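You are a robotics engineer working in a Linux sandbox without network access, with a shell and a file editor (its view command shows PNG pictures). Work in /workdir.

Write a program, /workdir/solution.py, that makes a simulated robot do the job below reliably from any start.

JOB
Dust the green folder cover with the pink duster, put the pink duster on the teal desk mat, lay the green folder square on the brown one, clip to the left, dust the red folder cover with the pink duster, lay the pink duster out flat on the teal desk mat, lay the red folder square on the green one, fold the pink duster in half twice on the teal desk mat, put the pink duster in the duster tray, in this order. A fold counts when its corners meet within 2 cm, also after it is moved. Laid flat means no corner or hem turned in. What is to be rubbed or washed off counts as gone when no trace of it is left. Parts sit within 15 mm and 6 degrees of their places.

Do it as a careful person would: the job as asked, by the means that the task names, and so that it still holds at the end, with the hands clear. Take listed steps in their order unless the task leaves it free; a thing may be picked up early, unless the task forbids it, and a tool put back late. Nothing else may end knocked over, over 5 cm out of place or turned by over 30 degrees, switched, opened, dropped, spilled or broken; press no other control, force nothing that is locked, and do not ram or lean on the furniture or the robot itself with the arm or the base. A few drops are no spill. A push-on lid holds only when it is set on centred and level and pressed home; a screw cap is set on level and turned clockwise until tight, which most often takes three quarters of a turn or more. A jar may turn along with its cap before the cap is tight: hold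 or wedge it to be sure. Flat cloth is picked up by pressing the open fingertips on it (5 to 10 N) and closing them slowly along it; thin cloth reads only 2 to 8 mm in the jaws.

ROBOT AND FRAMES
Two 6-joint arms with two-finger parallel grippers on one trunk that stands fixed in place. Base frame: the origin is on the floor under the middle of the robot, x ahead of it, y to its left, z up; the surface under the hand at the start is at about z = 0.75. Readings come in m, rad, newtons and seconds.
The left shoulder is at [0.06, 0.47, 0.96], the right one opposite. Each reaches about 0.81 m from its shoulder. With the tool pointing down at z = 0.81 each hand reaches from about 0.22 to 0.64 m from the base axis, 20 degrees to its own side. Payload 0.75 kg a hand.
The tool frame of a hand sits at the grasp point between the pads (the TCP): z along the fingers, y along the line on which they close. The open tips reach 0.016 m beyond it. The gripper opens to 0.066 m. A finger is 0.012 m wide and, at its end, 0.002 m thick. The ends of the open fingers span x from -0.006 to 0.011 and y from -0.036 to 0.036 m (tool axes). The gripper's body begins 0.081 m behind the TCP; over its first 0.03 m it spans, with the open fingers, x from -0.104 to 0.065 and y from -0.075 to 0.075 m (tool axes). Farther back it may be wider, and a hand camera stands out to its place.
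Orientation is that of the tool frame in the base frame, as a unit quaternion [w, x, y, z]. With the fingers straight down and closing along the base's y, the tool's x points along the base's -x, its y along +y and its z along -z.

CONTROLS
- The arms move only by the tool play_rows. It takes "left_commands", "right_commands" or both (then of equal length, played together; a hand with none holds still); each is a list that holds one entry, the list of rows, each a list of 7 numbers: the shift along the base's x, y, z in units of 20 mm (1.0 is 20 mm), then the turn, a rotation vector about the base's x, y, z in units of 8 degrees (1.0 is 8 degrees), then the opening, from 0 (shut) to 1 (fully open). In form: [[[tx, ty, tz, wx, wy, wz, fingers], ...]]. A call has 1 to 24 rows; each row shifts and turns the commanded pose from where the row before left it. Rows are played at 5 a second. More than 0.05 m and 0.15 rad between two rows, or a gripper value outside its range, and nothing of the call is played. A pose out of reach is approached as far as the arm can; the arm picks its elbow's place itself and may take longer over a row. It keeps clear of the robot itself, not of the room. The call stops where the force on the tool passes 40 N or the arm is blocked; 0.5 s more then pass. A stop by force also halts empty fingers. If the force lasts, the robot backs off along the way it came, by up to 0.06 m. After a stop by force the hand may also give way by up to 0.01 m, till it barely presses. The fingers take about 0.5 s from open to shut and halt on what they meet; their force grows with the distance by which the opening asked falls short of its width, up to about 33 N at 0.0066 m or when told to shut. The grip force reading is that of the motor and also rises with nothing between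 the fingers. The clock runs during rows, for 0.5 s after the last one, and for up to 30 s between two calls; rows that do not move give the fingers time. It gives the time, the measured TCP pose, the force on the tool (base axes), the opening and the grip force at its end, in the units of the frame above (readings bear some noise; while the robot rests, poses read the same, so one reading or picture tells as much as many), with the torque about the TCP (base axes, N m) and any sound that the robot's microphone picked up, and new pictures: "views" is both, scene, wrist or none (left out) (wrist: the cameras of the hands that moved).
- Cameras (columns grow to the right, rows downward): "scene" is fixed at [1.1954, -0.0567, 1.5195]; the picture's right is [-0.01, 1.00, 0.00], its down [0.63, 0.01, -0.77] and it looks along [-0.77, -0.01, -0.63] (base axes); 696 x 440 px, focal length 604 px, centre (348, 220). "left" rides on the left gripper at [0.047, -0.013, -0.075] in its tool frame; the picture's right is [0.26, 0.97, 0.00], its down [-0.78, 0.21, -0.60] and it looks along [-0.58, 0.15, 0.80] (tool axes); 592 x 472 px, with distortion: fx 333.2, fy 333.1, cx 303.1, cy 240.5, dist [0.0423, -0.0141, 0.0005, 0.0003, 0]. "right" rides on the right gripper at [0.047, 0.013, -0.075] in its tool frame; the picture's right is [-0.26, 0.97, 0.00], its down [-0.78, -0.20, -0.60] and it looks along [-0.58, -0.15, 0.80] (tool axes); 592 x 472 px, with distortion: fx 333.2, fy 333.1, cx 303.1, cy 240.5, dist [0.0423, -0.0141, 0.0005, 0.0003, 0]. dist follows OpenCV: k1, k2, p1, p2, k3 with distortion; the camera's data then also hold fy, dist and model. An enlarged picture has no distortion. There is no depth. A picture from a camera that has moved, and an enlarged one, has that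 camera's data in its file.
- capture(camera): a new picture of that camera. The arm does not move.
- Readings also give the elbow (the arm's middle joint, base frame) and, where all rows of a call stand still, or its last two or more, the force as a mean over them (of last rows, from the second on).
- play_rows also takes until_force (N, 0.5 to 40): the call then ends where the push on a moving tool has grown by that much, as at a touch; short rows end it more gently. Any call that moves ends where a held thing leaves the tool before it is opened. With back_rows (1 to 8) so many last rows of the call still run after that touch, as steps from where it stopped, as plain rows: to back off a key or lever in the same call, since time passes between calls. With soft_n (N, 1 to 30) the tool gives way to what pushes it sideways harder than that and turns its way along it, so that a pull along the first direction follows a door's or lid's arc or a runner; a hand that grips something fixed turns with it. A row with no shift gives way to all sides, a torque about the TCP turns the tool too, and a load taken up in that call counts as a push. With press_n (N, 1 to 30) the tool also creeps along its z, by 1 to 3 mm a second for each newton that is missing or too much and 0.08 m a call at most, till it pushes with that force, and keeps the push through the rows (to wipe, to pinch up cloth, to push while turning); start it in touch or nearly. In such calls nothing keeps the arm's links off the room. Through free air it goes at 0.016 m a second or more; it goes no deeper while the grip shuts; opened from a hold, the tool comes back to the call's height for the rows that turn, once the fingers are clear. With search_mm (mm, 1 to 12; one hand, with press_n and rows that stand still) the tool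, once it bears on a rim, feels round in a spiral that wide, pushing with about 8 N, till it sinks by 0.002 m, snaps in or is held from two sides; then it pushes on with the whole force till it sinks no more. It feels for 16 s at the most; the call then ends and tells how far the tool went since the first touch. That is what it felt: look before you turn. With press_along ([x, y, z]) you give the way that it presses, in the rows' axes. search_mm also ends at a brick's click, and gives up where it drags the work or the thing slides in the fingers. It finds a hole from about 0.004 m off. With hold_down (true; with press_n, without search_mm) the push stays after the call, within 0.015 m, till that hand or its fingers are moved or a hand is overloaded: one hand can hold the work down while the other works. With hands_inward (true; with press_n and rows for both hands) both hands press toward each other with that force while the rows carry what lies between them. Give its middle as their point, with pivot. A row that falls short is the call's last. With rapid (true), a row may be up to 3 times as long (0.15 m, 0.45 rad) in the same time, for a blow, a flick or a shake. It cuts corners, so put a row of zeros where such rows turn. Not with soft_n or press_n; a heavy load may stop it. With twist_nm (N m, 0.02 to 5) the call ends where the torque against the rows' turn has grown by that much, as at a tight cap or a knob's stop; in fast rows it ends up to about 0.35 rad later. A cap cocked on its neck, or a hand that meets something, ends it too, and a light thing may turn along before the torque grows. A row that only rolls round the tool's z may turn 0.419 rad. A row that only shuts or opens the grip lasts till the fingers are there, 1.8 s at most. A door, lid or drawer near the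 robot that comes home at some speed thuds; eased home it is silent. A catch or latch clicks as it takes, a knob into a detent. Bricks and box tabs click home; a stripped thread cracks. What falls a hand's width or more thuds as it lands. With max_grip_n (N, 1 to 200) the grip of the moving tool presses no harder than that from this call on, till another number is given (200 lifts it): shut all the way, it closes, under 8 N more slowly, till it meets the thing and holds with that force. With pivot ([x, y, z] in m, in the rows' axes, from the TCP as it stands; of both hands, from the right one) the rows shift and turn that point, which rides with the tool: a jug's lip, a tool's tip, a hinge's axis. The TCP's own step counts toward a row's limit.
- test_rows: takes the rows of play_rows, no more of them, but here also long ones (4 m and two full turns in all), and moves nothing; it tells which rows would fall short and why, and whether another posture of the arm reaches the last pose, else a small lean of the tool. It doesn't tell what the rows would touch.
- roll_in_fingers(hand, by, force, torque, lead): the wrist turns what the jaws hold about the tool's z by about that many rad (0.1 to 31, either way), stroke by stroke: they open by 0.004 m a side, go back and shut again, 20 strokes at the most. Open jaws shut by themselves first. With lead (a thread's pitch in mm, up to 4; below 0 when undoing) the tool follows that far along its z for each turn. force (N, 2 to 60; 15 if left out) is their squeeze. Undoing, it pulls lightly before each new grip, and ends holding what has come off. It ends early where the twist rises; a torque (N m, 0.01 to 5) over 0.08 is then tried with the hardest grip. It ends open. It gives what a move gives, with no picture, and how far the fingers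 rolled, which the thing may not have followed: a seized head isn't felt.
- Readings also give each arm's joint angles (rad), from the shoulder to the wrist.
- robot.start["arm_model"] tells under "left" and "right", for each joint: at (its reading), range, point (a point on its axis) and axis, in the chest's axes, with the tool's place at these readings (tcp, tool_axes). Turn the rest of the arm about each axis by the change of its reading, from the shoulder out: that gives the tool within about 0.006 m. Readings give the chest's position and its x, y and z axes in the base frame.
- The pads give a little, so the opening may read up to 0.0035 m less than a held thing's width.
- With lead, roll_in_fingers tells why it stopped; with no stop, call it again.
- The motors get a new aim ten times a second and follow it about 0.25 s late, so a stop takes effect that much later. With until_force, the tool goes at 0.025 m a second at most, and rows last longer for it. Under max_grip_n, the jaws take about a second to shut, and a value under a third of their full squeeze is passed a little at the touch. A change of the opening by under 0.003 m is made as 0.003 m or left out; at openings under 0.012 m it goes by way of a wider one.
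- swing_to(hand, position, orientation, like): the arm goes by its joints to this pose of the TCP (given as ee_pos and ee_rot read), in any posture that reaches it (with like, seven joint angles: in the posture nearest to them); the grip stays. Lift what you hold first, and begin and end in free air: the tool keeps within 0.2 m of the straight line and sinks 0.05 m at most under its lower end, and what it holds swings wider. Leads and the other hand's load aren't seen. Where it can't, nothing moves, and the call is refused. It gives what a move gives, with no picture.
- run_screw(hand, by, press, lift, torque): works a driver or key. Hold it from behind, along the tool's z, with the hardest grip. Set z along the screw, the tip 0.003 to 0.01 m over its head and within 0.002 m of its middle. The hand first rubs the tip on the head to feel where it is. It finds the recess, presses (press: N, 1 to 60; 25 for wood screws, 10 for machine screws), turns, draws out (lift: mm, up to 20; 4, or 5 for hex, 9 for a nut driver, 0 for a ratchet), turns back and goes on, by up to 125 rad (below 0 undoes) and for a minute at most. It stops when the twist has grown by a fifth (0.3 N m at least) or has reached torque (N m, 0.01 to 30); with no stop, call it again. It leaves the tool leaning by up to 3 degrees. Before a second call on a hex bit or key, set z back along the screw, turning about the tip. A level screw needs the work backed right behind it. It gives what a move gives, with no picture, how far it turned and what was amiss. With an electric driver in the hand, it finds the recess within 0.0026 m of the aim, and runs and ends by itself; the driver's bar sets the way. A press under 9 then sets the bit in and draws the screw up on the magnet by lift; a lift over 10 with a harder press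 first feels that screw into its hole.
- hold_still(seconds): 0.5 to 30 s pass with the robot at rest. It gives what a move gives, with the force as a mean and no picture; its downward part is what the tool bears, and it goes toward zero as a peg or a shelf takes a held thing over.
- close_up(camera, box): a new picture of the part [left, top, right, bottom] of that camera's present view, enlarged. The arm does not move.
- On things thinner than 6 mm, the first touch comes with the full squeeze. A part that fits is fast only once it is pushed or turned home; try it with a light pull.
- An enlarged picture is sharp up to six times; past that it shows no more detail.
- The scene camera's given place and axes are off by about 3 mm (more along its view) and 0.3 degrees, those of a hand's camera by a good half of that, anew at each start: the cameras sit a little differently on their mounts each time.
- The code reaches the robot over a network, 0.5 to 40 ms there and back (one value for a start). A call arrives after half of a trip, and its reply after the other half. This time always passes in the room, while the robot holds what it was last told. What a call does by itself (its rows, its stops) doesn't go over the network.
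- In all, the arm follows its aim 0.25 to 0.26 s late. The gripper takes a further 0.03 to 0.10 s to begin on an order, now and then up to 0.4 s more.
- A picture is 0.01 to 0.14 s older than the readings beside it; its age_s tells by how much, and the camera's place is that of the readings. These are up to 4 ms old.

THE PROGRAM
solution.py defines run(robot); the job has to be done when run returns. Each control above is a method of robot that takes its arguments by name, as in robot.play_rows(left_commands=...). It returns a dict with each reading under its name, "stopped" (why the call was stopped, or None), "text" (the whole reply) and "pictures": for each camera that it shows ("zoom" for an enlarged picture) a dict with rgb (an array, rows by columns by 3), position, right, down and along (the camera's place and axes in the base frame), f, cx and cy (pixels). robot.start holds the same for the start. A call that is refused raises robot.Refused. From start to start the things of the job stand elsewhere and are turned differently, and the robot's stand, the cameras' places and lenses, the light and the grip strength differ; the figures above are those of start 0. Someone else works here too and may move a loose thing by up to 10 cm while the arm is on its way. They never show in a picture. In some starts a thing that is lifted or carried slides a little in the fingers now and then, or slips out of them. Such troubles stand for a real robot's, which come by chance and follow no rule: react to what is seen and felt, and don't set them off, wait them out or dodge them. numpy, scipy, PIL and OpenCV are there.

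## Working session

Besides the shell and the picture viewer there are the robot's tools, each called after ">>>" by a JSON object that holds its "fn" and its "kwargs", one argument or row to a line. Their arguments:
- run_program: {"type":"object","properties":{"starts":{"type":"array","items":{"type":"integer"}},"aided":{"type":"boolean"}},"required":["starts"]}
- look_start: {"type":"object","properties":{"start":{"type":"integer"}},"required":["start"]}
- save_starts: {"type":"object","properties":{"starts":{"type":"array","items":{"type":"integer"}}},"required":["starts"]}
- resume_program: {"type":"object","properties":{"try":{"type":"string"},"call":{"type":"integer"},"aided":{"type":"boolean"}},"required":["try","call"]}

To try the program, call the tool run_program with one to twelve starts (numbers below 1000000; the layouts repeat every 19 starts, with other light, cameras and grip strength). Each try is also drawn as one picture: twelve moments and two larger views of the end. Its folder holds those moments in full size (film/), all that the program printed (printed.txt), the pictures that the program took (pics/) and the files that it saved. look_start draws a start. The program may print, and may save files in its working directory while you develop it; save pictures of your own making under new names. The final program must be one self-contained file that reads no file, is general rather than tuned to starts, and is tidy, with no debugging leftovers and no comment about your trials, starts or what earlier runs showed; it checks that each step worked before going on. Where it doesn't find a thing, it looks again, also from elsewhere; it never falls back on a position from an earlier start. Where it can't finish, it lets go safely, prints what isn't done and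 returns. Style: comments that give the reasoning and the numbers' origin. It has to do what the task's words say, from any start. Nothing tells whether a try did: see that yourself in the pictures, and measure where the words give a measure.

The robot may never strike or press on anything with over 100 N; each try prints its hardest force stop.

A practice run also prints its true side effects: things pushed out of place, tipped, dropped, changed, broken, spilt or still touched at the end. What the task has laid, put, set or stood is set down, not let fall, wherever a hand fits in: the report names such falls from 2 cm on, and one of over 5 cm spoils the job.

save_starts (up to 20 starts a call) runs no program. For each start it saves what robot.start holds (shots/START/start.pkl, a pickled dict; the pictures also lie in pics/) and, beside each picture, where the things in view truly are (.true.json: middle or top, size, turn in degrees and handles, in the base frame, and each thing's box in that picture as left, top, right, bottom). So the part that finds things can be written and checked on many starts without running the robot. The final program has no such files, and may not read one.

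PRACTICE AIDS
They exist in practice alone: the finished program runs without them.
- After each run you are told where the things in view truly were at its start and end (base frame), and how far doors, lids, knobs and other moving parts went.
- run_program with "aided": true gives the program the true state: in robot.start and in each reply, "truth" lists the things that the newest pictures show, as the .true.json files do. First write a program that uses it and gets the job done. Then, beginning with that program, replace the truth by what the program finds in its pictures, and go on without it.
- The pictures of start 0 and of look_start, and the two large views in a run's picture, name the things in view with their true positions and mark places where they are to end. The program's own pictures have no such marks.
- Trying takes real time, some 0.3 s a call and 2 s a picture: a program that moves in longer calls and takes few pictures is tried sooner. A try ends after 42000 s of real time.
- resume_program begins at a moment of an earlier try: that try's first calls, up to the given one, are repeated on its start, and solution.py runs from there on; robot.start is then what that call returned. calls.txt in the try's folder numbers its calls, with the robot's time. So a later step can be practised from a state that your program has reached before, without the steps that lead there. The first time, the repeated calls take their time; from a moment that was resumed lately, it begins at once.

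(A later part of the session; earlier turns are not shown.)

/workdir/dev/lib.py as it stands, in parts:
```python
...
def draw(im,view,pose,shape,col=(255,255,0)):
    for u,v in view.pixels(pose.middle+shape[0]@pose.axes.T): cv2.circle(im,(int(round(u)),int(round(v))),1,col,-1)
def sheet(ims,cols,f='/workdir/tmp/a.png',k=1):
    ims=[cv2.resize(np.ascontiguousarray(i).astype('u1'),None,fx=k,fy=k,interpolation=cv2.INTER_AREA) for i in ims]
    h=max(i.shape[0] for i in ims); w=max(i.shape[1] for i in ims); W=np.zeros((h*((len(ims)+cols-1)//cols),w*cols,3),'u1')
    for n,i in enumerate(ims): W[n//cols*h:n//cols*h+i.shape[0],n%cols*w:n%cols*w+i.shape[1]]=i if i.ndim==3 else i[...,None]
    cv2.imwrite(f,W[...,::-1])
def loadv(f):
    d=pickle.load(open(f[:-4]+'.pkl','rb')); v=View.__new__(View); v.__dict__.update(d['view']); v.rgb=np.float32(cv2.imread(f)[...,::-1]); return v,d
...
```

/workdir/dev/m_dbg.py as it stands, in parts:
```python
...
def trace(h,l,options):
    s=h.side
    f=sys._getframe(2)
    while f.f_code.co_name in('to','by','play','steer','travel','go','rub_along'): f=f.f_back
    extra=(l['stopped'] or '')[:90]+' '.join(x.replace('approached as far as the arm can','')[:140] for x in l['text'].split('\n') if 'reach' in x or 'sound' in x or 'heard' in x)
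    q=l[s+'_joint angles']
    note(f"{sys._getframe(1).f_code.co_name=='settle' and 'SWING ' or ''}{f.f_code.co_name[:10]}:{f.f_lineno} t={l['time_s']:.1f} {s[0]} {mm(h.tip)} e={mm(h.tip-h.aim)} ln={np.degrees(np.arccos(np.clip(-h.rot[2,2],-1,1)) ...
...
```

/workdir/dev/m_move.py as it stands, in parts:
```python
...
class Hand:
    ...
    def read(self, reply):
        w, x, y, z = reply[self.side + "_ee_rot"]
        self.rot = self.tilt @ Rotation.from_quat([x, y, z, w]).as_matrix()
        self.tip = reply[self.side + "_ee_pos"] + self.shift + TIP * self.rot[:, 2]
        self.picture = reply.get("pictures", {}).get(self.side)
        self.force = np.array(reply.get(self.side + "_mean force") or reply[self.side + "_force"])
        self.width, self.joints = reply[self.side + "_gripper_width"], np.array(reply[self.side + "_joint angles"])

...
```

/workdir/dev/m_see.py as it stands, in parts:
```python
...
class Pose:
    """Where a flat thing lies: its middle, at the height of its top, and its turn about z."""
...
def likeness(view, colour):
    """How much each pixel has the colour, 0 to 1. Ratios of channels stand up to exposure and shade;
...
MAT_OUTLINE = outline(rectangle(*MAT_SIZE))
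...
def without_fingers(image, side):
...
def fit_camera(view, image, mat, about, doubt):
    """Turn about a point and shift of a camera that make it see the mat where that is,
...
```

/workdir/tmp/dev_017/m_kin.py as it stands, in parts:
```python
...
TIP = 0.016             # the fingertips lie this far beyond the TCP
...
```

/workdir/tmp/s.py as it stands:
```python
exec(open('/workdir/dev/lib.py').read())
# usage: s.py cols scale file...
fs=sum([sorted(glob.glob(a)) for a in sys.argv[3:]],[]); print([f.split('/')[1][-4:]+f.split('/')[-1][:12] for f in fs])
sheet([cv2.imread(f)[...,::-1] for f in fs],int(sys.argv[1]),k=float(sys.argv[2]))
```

```bash
cd /workdir && cat > tmp/t2.py <<'E'
exec(open('/workdir/dev/lib.py').read())
ims=[]
for d in sorted(glob.glob('runs/018*')):
    out=[]
    for f in [sorted(glob.glob(d+'/v*look2_right.png'))[-1],sorted(glob.glob(d+'/v*over2_right.png'))[-1],sorted(glob.glob(d+'/v*inspectA_right.png'))[0]]:
        v,k=loadv(f); mat=Pose(0,0,0,0); mat.__dict__.update(k['mat']); tip,rot,_=k['hands']['right']; tcp=tip-TIP*rot[:,2]
        r,s,n=fit_camera(v,without_fingers(likeness(v,'teal'),'right'),mat,tcp,(.015,.06))
        out.append(f"{n:3d} {s*1000} {np.degrees(Rotation.from_matrix(r).as_rotvec())}")
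        if d[-4:] in('3003','3006','2016'): im=np.clip(v.rgb,0,255).astype('u1').copy(); draw(im,v,mat,MAT_OUTLINE); ims.append(im)
    print(d[-4:],' | '.join(out))
sheet(ims,3,k=.8)
E
python tmp/t2.py
```

```text
2016  65 [-0.   0.5 -0.6] [-0.1 -0.1 -0. ] |  19 [-0.7  0.2 -1. ] [ 0.4 -1.2  0.8] |  95 [0.3 0.5 1.5] [-0.   0.2 -0. ]
2021  60 [ 1.1  0.7 -1. ] [-0.1 -0.1 -0. ] |  19 [-2.4  3.9  1.3] [0.5 0.6 1.1] |  96 [0.3 1.5 3.1] [-0.1  0.5 -0.1]
2026  69 [-0.   1.  -1.5] [-0.1 -0.2 -0.1] |  18 [ 2.6 -0.2  5.1] [ 0.3 -1.9 -0.1] |  97 [0.3 1.4 2.8] [-0.1  0.4 -0.1]
2030  66 [-0.1  1.  -1.8] [-0.1 -0.3 -0.1] |  16 [ 6.9 -2.3  8.9] [-0.1 -4.1 -1.5] |  96 [0.  0.3 0.4] [-0.   0.1 -0. ]
3003  59 [-1.9 -1.   1.5] [0.2 0.1 0. ] |  12 [-0.5  7.   9. ] [-4.9  5.5  7.6] |  82 [-0.3 -0.9 -1.7] [ 0.1 -0.3  0.1]
3005  71 [ 0.9 -1.   3.6] [0.1 0.6 0.1] |  16 [-0.2  2.   1.4] [-0.   0.9 -0.7] |  98 [0.1 1.4 0.8] [-0.1  0.1 -0.1]
3006 100 [-0.3  0.3 -1. ] [-0.1 -0.2 -0. ] |  15 [-5.5  4.2 -6. ] [0.1 2.4 1.4] |  99 [0.1 0.7 0.2] [-0.1  0.  -0. ]
3007  59 [-1.3 -0.8  1.3] [0.2 0.1 0. ] |  16 [-2.6  6.9  1.5] [2.6 0.9 0.1] |  97 [0.2 1.8 1.7] [-0.1  0.3 -0.1]
3011  99 [-0.8  0.5 -2.4] [-0.3 -0.4 -0. ] |  15 [-0.2 -2.2 -2.4] [-0.8 -0.2  0.5] | 102 [-0.   1.5  0.8] [-0.1  0.1 -0.1]
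3012  95 [-0.6  0.5 -2.2] [-0.2 -0.3 -0. ] |  15 [-3.1 -1.  -1.3] [ 0.1  0.6 -0.4] | 101 [-0.   0.6  0.1] [-0.1  0.  -0. ]
3015  65 [-4.6  2.5 -5.4] [-0.1 -1.1 -0.5] |  14 [ 0.3 -2.1 -3. ] [-1.   1.  -0.6] |  93 [-0.1 -0.2 -0.4] [ 0.  -0.1  0. ]
3017  95 [-0.  -0.3 -0.2] [ 0.1 -0.   0. ] |  16 [ 2.2 -0.4  3.5] [ 0.2 -0.6 -0.7] | 102 [0.1 1.5 1. ] [-0.1  0.1 -0.1]
```

View /workdir/tmp/a.png

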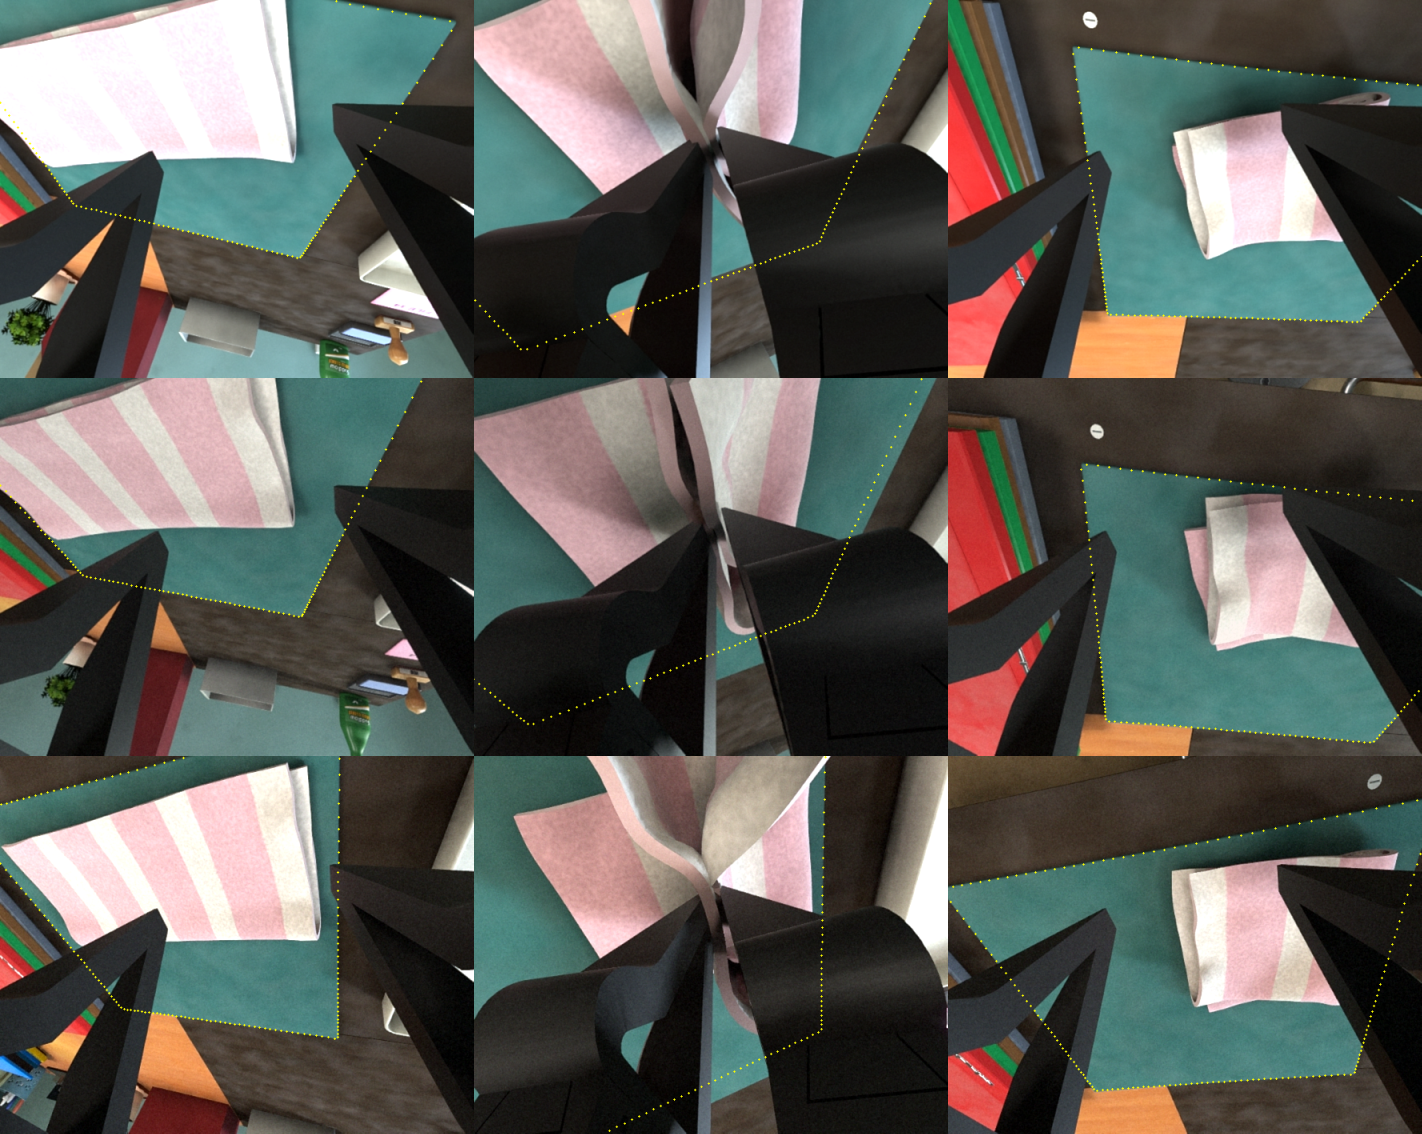

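```bash
cd /workdir; python dev/foldsum.py 018 patting '# off patting|# err dragged' | grep -A12 -E "^(2016|3006|3012|3003)" | grep -v "^--" | cut -c1-80 | head -44; grep -h "err dragged" runs/018*/trace.txt
```

```text
2016 2 (0 -0.001) (-0.006 -0.005) yaw 20
     # err dragged [-3 5] [-3 18]
     # off patting right [4 -8 0] w 66.1
  patting  c1  -2  -5 c0 -14  -1 c3 -15  10 gap 19 z 5 11 18  c2   1  -1
     # off patting right [1 -1 0] w 66.1
  patting  c1  -2   2 c0 -15   4 c3 -16  12 gap 20 z 5 14 18  c2   1  -1
     # off patting right [-9 -1 0] w 66.1
  patting  c1  -1  -2 c0  -9   2 c3  -7  13 gap 16 z 5 8 14  c2   1  -3
     # off patting right [-1 0 -1] w 66.1
  patting  c1   4  -5 c0  -1  -1 c3  -2  11 gap 17 z 5 6 13  c2   2  -2
2021 7 (-0.005 -0.007) (-0.011 -0.013) yaw 18
     # err dragged [-1 -3] [8 5]
     # off patting right [-3 -11 -3] w 66.1
3003 1 (0.005 0.005) (-0.006 -0.005) yaw 17
     # err dragged [5 1] [14 14]
     # off patting right [3 -12 0] w 66.0
  patting  c1  -3 -10 c0 -23  10 c3 -18  11 gap 28 z 4 3 14  c2  -5   3
     # off patting right [3 -11 1] w 65.1
  patting  c1  -3 -10 c0 -23  10 c3 -18  11 gap 28 z 4 3 14  c2  -5   3
     # off patting right [-29 -5 -3] w 66.0
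  patting  c1  -3 -10 c0 -23   9 c3 -18  11 gap 28 z 4 3 14  c2  -4   3
     # off patting right [-5 6 -3] w 66.0
  patting  c1  -3 -11 c0 -25   9 c3 -21  11 gap 29 z 4 3 13  c2  23   6
3005 3 (-0.005 -0.007) (-0.006 -0.005) yaw 12
     <run_path>.Blocked: stopped in row 2 (right 
     # err dragged [-2 12] [-9 -6]
3006 4 (0.005 0.005) (-0.011 -0.013) yaw 3
     # err dragged [-1 5] [-9 -7]
     # off patting right [1 -16 0] w 65.3
  patting  c1  -4  -2 c0 -22   0 c3 -22  12 gap 25 z 5 6 19  c2   1  -4
     # off patting right [3 -5 -1] w 65.6
  patting  c1  -4  -2 c0 -22   1 c3 -21  13 gap 25 z 5 7 20  c2   1  -3
     # off patting right [-22 -3 -1] w 65.9
  patting  c1  -6   2 c0 -23   4 c3 -22  16 gap 27 z 5 6 20  c2   1  -4
     # off patting right [-3 3 -1] w 65.8
  patting  c1  -1   3 c0  -6   8 c3 -19  20 gap 28 z 9 3 26  c2   2  -4
3007 5 (0 -0.001) (-0.011 -0.013) yaw 11
     # err dragged [-3 10] [-6 -2]
     # off patting right [1 -10 0] w 65.8
3012 10 (0 -0.001) (-0.006 -0.005) yaw 3
     # err dragged [-2 6] [7 7]
     # off patting right [-4 -12 -3] w 65.5
  patting  c1  -1  -9 c0 -17  -1 c3 -15   1 gap 18 z 4 8 17  c2   1  -3
     # off patting right [0 -1 -1] w 65.5
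# err dragged [-3 5] [-3 18]
# err dragged [-1 -3] [8 5]
# err dragged [-3 6] [-2 20]
# err dragged [-4 3] [0 14]
# err dragged [5 1] [14 14]
# err dragged [-2 12] [-9 -6]
# err dragged [-1 5] [-9 -7]
# err dragged [-3 10] [-6 -2]
# err dragged [3 0] [6 5]
# err dragged [-2 6] [7 7]
# err dragged [-2 8] [-10 17]
# err dragged [-2 8] [-2 -11]
```

```bash
cd /workdir && for s in 3005 3007 2021; do echo == $s; grep -B3 "stopped in row" runs/018_start$s/trace.txt | grep -E "^[a-z_]+:[0-9]" | cut -c1-100; done; echo; grep -A3 "### put the duster in the tray" runs/018_start3015/trace.txt | cut -c1-120 | head -5; grep "# spine" runs/018*/trace.txt | cut -c15-
```

```text
== 3005
pinch:855 t=180.8 r [318 -271 760] e=[2 0 13] ln=9 F=[3 1 3] w=31.9 g=0  
pinch:860 t=183.2 l [312 -20 758] e=[0 0 0] ln=9 F=[-3 5 8] w=15.8 g=3  stopped in row 6 (left hand)
pinch:860 t=183.2 r [315 -272 758] e=[0 0 0] ln=9 F=[-1 0 9] w=14.9 g=2  stopped in row 6 (left hand
pinch:860 t=184.2 l [316 -24 766] e=[0 0 0] ln=11 F=[2 -4 1] w=2.5 g=23  stopped in row 2 (right han
pinch:860 t=184.2 r [315 -271 758] e=[0 0 0] ln=11 F=[-5 -2 7] w=8.0 g=20  stopped in row 2 (right h
== 3007
push:1319 t=96.8 r [302 -409 838] e=[-3 1 11] ln=2 F=[0 0 3] w=0.0 g=26  
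push:1320 t=97.9 r [307 -410 802] e=[-2 0 10] ln=0 F=[1 -1 5] w=0.0 g=26  
push:1321 t=99.0 r [307 -409 793] e=[-1 1 17] ln=0 F=[-8 -2 38] w=0.0 g=26  
push:1324 t=99.6 r [309 -409 794] e=[0 0 0] ln=1 F=[0 -1 2] w=0.0 g=0  stopped in row 1 (right hand)
push:1319 t=143.1 r [306 -468 830] e=[4 0 3] ln=0 F=[1 2 2] w=66.0 g=0  
push:1320 t=144.2 r [303 -468 804] e=[4 -1 2] ln=0 F=[1 0 3] w=66.0 g=0  
push:1321 t=145.9 r [302 -469 795] e=[0 0 0] ln=0 F=[-1 1 7] w=65.8 g=0  stopped in row 3 (right han
push:1319 t=260.7 r [283 -404 845] e=[-1 1 4] ln=1 F=[0 1 3] w=0.0 g=26  
push:1320 t=261.8 r [286 -407 818] e=[1 -1 4] ln=0 F=[0 -1 3] w=0.0 g=26  
push:1321 t=263.3 r [286 -407 808] e=[0 0 0] ln=0 F=[-1 -1 4] w=0.2 g=1  stopped in row 3 (right han
pinch:855 t=332.9 r [341 -264 761] e=[0 -2 5] ln=9 F=[-2 -2 8] w=32.2 g=2  
pinch:860 t=335.4 l [338 -10 756] e=[0 0 0] ln=9 F=[-5 11 8] w=12.2 g=0  stopped in row 7 (left hand
pinch:860 t=335.4 r [340 -264 760] e=[0 0 0] ln=8 F=[-3 -3 9] w=9.4 g=12  stopped in row 7 (left han
== 2021
pick:1405 t=75.4 r [467 146 863] e=[1 -7 -27] ln=69 F=[7 7 -6] w=14.0 g=28  
pick:1411 t=76.6 r [462 137 894] e=[-5 -1 -51] ln=67 F=[19 21 -17] w=13.6 g=27  
carry_over:1415 t=77.5 r [465 125 883] e=[0 0 0] ln=67 F=[-10 -13 2] w=13.6 g=27  stopped in row 2 (

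### put the duster in the tray
## find from_scene pale [500 262 785] -3.4 0.77
hover:846 t=414.4 l [472 -41 870] e=[-5 1 -2] ln=40 F=[-3 4 3] w=66.0 g=0  
# spine -30 0.0
--
2016/trace.txt:# spine -3 0.9
2021/trace.txt:# spine -3 0.95
2026/trace.txt:# spine -3 0.94
2030/trace.txt:# spine -17 0.94
3003/trace.txt:# spine 4 0.89
3005/trace.txt:# spine -10 0.93
3006/trace.txt:# spine -8 0.78
3007/trace.txt:# spine -12 0.95
3011/trace.txt:# spine -10 0.92
3012/trace.txt:# spine -13 0.94
3015/trace.txt:# spine -30 0.0
3015/trace.txt:# spine -30 0.0
3015/trace.txt:# spine -30 0.0
3015/trace.txt:# spine -30 0.0
3017/trace.txt:# spine -14 0.87
```

```bash
cd /workdir && grep -B9 -A14 "stopped in row" runs/018_start2021/trace.txt | grep -E "^[a-zA-Z_ ]+:[0-9]|^#" | cut -c1-150; ls runs/018_start3015/pics | tail -4; grep -E "^pick.* g=[23]" runs/018*/trace.txt | grep -E "q4|reach" | cut -c15-150
```

```text
pick:1393 t=68.0 r [460 47 858] e=[0 -3 6] ln=56 F=[2 1 4] w=59.8 g=0  
# moved? green [0 0 0] 0.74
pick:1396 t=69.5 r [458 80 822] e=[-3 -6 -1] ln=55 F=[-10 -8 3] w=59.8 g=0  
pick:1397 t=70.8 r [464 116 805] e=[-3 -6 -2] ln=55 F=[-9 -11 4] w=59.8 g=0  
pick:1398 t=71.8 r [465 132 793] e=[-3 -7 -4] ln=56 F=[-11 -11 4] w=59.8 g=0  
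## tab green[470 218 806]5/0 red f[459 279 792]0/0 tray[459 264 767]0/0
pick:1405 t=75.4 r [467 146 863] e=[1 -7 -27] ln=69 F=[7 7 -6] w=14.0 g=28  
## raised green[470 229 839]6/17 red f[459 279 792]0/0 tray[459 264 767]0/0
pick:1411 t=76.6 r [462 137 894] e=[-5 -1 -51] ln=67 F=[19 21 -17] w=13.6 g=27  
carry_over:1415 t=77.5 r [465 125 883] e=[0 0 0] ln=67 F=[-10 -13 2] w=13.6 g=27  stopped in row 2 (right hand): the force on the tool passed its limi
carry_over:1415 t=78.6 r [461 151 934] e=[-2 5 -22] ln=69 F=[-8 -9 -4] w=13.6 g=27  
## carried green[466 231 901]5/22 red f[459 279 792]0/0 tray[459 264 767]0/0
put:1424 t=79.6 r [460 151 925] e=[-5 9 -13] ln=71 F=[6 8 -3] w=13.6 g=27  
put:1426 t=81.4 r [460 146 890] e=[-9 9 -2] ln=70 F=[1 3 0] w=13.6 g=27  
put:1433 t=83.5 r [463 130 821] e=[-6 2 -2] ln=55 F=[-12 -13 2] w=60.9 g=1  
put:1438 t=84.3 r [464 130 817] e=[-6 2 0] ln=55 F=[-6 -7 2] w=60.9 g=1  
put:1438 t=85.0 r [464 130 814] e=[-6 3 3] ln=56 F=[-10 -11 6] w=60.5 g=0  
put:1438 t=85.8 r [464 131 807] e=[-5 3 2] ln=56 F=[-10 -10 6] w=60.5 g=0  
put:1438 t=86.5 r [465 131 804] e=[-5 3 5] ln=56 F=[-8 -8 6] w=60.5 g=0  
put:1438 t=87.2 r [464 130 796] e=[-6 3 4] ln=56 F=[-9 -11 5] w=60.5 g=0  
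put:1438 t=88.0 r [464 130 791] e=[-6 3 4] ln=56 F=[-9 -9 5] w=60.5 g=0  
## lowered green[468 212 806]5/0 red f[459 279 792]0/0 tray[459 264 767]0/0
put:1441 t=90.8 r [472 52 892] e=[-6 9 -6] ln=55 F=[9 8 -4] w=60.5 g=0  
379_zoom.json
379_zoom.png
380_left.json
380_left.png
2030/trace.txt:pick:1405 t=55.4 r [406 162 862] e=[-2 -7 -28] ln=68 F=[2 3 -7] w=15.1 g=23 q4=1.7 
2030/trace.txt:pick:1405 t=210.1 r [407 179 851] e=[1 -8 -26] ln=68 F=[5 7 -7] w=14.7 g=32 q4=1.7 
3003/trace.txt:pick:1405 t=53.9 r [456 140 859] e=[8 -11 -20] ln=69 F=[8 7 -6] w=14.6 g=26 q4=1.9 
3003/trace.txt:pick:1411 t=55.2 r [444 133 899] e=[-5 -3 -35] ln=68 F=[9 12 -11] w=13.6 g=23 q4=1.8 
3003/trace.txt:pick:1405 t=230.4 r [445 147 847] e=[8 -11 -31] ln=68 F=[5 5 -6] w=14.6 g=26 q4=2.0 
3003/trace.txt:pick:1411 t=231.5 r [434 140 885] e=[-4 -3 -48] ln=67 F=[8 14 -12] w=13.6 g=24 q4=1.9 
3006/trace.txt:pick:1405 t=54.0 r [382 43 865] e=[-3 -5 -22] ln=68 F=[5 5 -9] w=13.6 g=30 q4=2.2 
3006/trace.txt:pick:1411 t=55.1 r [380 33 918] e=[-5 -1 -24] ln=68 F=[6 7 -11] w=13.5 g=30 q4=2.0 
3006/trace.txt:pick:1405 t=180.8 r [377 63 851] e=[-2 -7 -22] ln=68 F=[6 7 -9] w=13.5 g=31 q4=2.3 
3006/trace.txt:pick:1411 t=181.9 r [375 52 903] e=[-4 -3 -25] ln=68 F=[7 9 -11] w=13.5 g=30 q4=2.2 
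3007/trace.txt:pick:1405 t=54.2 r [373 88 857] e=[-9 -7 -31] ln=67 F=[3 4 -9] w=13.7 g=28 q4=2.1 
3007/trace.txt:pick:1411 t=55.4 r [376 76 914] e=[-6 -4 -29] ln=68 F=[7 9 -10] w=13.9 g=28 q4=1.9 
3007/trace.txt:pick:1405 t=217.5 r [387 116 844] e=[-1 -6 -39] ln=66 F=[7 10 -10] w=13.7 g=28 q4=2.1 
3007/trace.txt:pick:1411 t=218.7 r [387 105 899] e=[1 -2 -39] ln=67 F=[7 10 -12] w=13.7 g=28 q4=1.9 
3011/trace.txt:pick:1405 t=55.5 r [443 62 866] e=[3 -9 -17] ln=69 F=[7 5 -6] w=14.9 g=22 q4=2.0 
3011/trace.txt:pick:1411 t=56.7 r [436 53 909] e=[-5 -2 -29] ln=68 F=[8 10 -12] w=14.0 g=20 q4=1.8 
3011/trace.txt:pick:1405 t=151.4 r [438 78 852] e=[3 -5 -16] ln=69 F=[5 4 -5] w=14.9 g=22 q4=2.0 
3011/trace.txt:pick:1411 t=152.6 r [431 70 893] e=[-4 1 -29] ln=68 F=[8 9 -11] w=14.0 g=21 q4=1.9 
3012/trace.txt:pick:1405 t=38.3 r [363 8 870] e=[-3 -3 -14] ln=69 F=[4 4 -8] w=14.3 g=29 q4=2.2 
3012/trace.txt:pick:1411 t=39.5 r [363 -5 920] e=[-2 0 -19] ln=69 F=[7 6 -10] w=13.6 g=27 q4=2.0 
3012/trace.txt:pick:1405 t=142.9 r [362 18 855] e=[-1 -4 -15] ln=69 F=[5 5 -7] w=14.3 g=29 q4=2.3 
3012/trace.txt:pick:1411 t=144.1 r [359 6 903] e=[-3 0 -22] ln=68 F=[6 8 -12] w=13.6 g=26 q4=2.2 
```

```bash
cd /workdir && cat > tmp/f3.py <<'E'
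import re,glob,sys,numpy as np
def arr(s): return np.array([[int(x) for x in r.split()] for r in re.findall(r'\[([-\d ]+)\]',s)],float)
for f in sorted(glob.glob(f'runs/{sys.argv[1]}_*/trace.txt')):
    t=open(f).read(); a=re.findall(r'across \[\s*(\S+)\s+(\S+)\s*\] corner \[(.*)\]',t)
    if not a or '## end [[' not in t: continue
    c=np.array(a[0][:2],float); R=np.array([[c[1],-c[0]],[*c]]); out=[]
    for l in t[t.rindex('### put the duster in the tray'):].split('\n'):
        m=re.match(r'\w+:\d+ t=\S+ l (\[.*?\]) e=(\[.*?\]) ln=(\d+) F=(\[.*?\]) w=(\S+)',l)
        if m: ln=m[3]; w=m[5]
        m=re.match(r'## (down|shut|lifted|wall|in|end) (\[\[.*\]\])',l)
        if m:
            o=arr(m[2]); Q=R if m[1] in('down','shut','lifted') else np.eye(2); y=[round(float((Q@(o[k]-o[2])[:2])[int(sys.argv[2])])) for k in(1,0,3)]
            out.append(f"{m[1][:4]}"+'%4d%4d%4d'%tuple(y)+(f" ln{ln} w{w}" if m[1]=='lifted' else ''))
    print(f[14:18],' | '.join(out))
E
python tmp/f3.py 018 1; python tmp/f3.py 018 0; cp runs/018_start3015/pics/380_left.png tmp/p.png; python tmp/s.py 4 .6 'runs/018_start3015/pics/380_left.png' 'runs/018_start300[57]/v*_low_left.png' | tail -1;  ls runs/018_start3005/v*png | tail -8
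```

```text
2016 down  -4   1  12 | shut  -8  -2   9 | lift  -7  -1   9 ln18 w9.9 | wall  -7   0  10 | in  -7  -1   9 | end  -7  -2   8
2021 down -10  -2   0 | shut -13  -5  -2 | lift -13  -5  -5 ln19 w8.8 | wall -13  -4  -5 | in -15  -7 -11 | end -14  -7  -7
2026 down  -5  -1   6 | shut  -8  -2   6 | lift  -8  -3   5 ln16 w8.7 | wall  -7  -2   5 | in  -7  -4   2 | end  -6  -4   4
2030 down  -3 -18  -9 | shut  -9 -20 -14 | lift  -8 -20 -13 ln19 w16.0 | wall  -9 -23 -13 | in  -8 -22  -8 | end  -8 -22  -7
3003 down -11   8  10 | shut -14   8   9 | lift -14   6   6 ln15 w9.3 | wall -13  13  10 | in -15  10   6 | end -14  10   8
3005 down  -3   0  13 | shut  -1   8  22 | lift  -1   7  21 ln14 w10.1 | wall  -1  12  26 | in  -2  13  28 | end  -2  13  28
3006 down   0   4  17 | shut  -1   5  20 | lift  -1   5  15 ln16 w8.9 | wall  -3   2  12 | in  -8  -4   4 | end  -8  -4   7
3007 down  -1   9  17 | shut  -3   8  17 | lift  -5   7  14 ln15 w9.1 | wall  -6   7  13 | in  -7   7  13 | end  -6   6  19
3011 down  -6  -2   3 | shut  -7  -4   3 | lift  -8  -4   1 ln19 w11.3 | wall  -7  -3   1 | in  -7   1   3 | end  -8   0   4
3012 down  -4   4   5 | shut -11  -1   0 | lift -12  -2  -1 ln33 w10.4 | wall -12  -1   0 | in -20  -5  -6 | end -19  -6  -5
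3017 down  -1  -7   4 | shut  -6 -11   2 | lift  -5 -11   2 ln16 w8.8 | wall  -6 -13   0 | in  -6 -13   0 | end  -6 -13   1
2016 down   3 -11 -14 | shut   1 -13 -14 | lift   2 -13 -14 ln18 w9.9 | wall   1 -13 -14 | in   2 -12  -9 | end   2 -11 -10
2021 down   2 -12 -10 | shut   0 -15 -12 | lift   0 -15 -12 ln19 w8.8 | wall   1 -16 -12 | in   5 -12  -8 | end   6 -11  -8
2026 down   1  -1  -2 | shut  -1  -3  -3 | lift  -1  -3  -2 ln16 w8.7 | wall  -1   0   1 | in   0   4   7 | end   1   4   7
2030 down  -5 -10  -6 | shut  -4 -10  -7 | lift  -4 -10  -6 ln19 w16.0 | wall  -4 -12  -7 | in  -3 -12  -8 | end  -3 -10  -8
3003 down  -2 -24 -20 | shut   2 -22 -17 | lift   2 -21 -16 ln15 w9.3 | wall   0 -21 -16 | in   2 -16 -10 | end   2 -16 -10
3005 down   1  -2  -2 | shut   2  -3  -2 | lift   2  -3  -2 ln14 w10.1 | wall   1  -1   2 | in   4   3   6 | end   4   2   6
3006 down  -1 -17 -20 | shut  -1 -18 -20 | lift  -2 -18 -19 ln16 w8.9 | wall  -2 -19 -21 | in   1 -15 -17 | end   1 -15 -16
3007 down  -2 -16 -14 | shut  -3 -17 -15 | lift  -2 -16 -14 ln15 w9.1 | wall   0 -14 -12 | in   5  -9  -6 | end   5  -9  -7
3011 down   1  -7  -4 | shut   1  -7  -4 | lift   1  -7  -4 ln19 w11.3 | wall   0  -7  -4 | in   3  -7  -3 | end   4  -6  -2
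3012 down   4 -13 -13 | shut   4 -13 -13 | lift   5 -13 -13 ln33 w10.4 | wall   4 -14 -14 | in   5 -11  -9 | end   5 -10  -8
3017 down   2  -6  -4 | shut   0  -7  -6 | lift   0  -7  -5 ln16 w8.8 | wall   2  -3  -2 | in   3   1   3 | end   4   1   3
['3015380_left.png', '3005v032_low_lef', '3007v039_low_lef']
runs/018_start3005/v027_dragged_scene.png
runs/018_start3005/v028_over2_right.png
runs/018_start3005/v029_inspectA_right.png
runs/018_start3005/v030_inspectA_right.png
runs/018_start3005/v031_fold2_scene.png
runs/018_start3005/v032_low_left.png
runs/018_start3005/v033_wall_scene.png
runs/018_start3005/v034_end_scene.png
```

View /workdir/tmp/a.png

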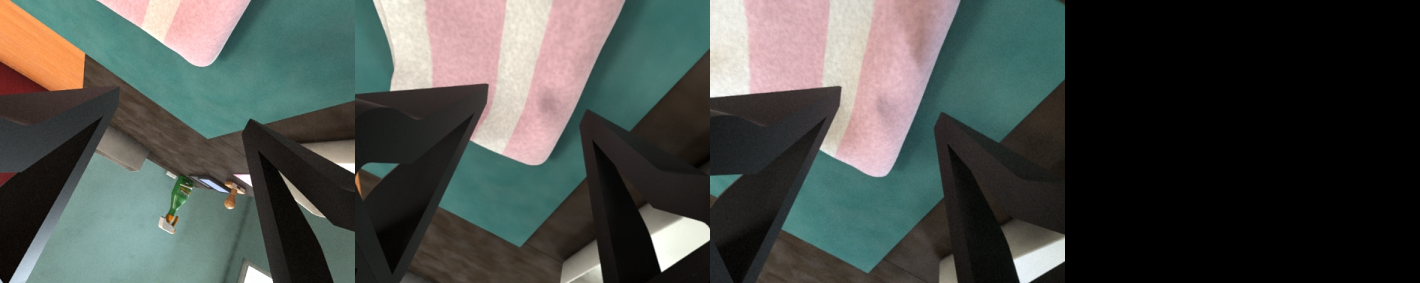

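```bash
cd /workdir; wc -l dev/*.py; cat dev/build2.sh; cat dev/ed.py
```

```text
    43 dev/base0.py
    39 dev/cal1.py
     5 dev/cov.py
    11 dev/dustmap.py
     5 dev/ed.py
    36 dev/fake.py
    11 dev/fitk.py
    18 dev/foldsum.py
    24 dev/kin.py
    24 dev/lib.py
    65 dev/m_dbg.py
   947 dev/m_job.py
    76 dev/m_kin.py
   186 dev/m_move.py
   304 dev/m_see.py
    14 dev/rel.py
    14 dev/rel2.py
    14 dev/sheet.py
    32 dev/t1.py
    28 dev/t2.py
    18 dev/t3.py
   129 dev/t4.py
   117 dev/t5.py
    97 dev/t6.py
   112 dev/t7.py
    78 dev/t8.py
    69 dev/t9.py
    60 dev/t_base.py
    13 dev/tv1.py
    70 dev/x1.py
    15 dev/x2.py
    12 dev/x3.py
     1 dev/x4.py
    19 dev/x5.py
    19 dev/xf.py
  2725 total
#!/bin/sh
cd /workdir; cat dev/m_kin.py dev/m_move.py dev/m_see.py dev/m_dbg.py dev/m_job.py dev/$1.py > solution.py; python -m py_compile solution.py
def sub(f,old,new,n=1):
    s=open(f).read(); assert s.count(old)==n,(f,old[:60],s.count(old)); open(f,'w').write(s.replace(old,new))
def between(f,a,b,new):
    s=open(f).read(); i=s.index(a); j=s.index(b,i) if b else len(s); open(f,'w').write(s[:i]+new+s[j:])
M,J,S,D='dev/m_move.py','dev/m_job.py','dev/m_see.py','dev/m_dbg.py'
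```

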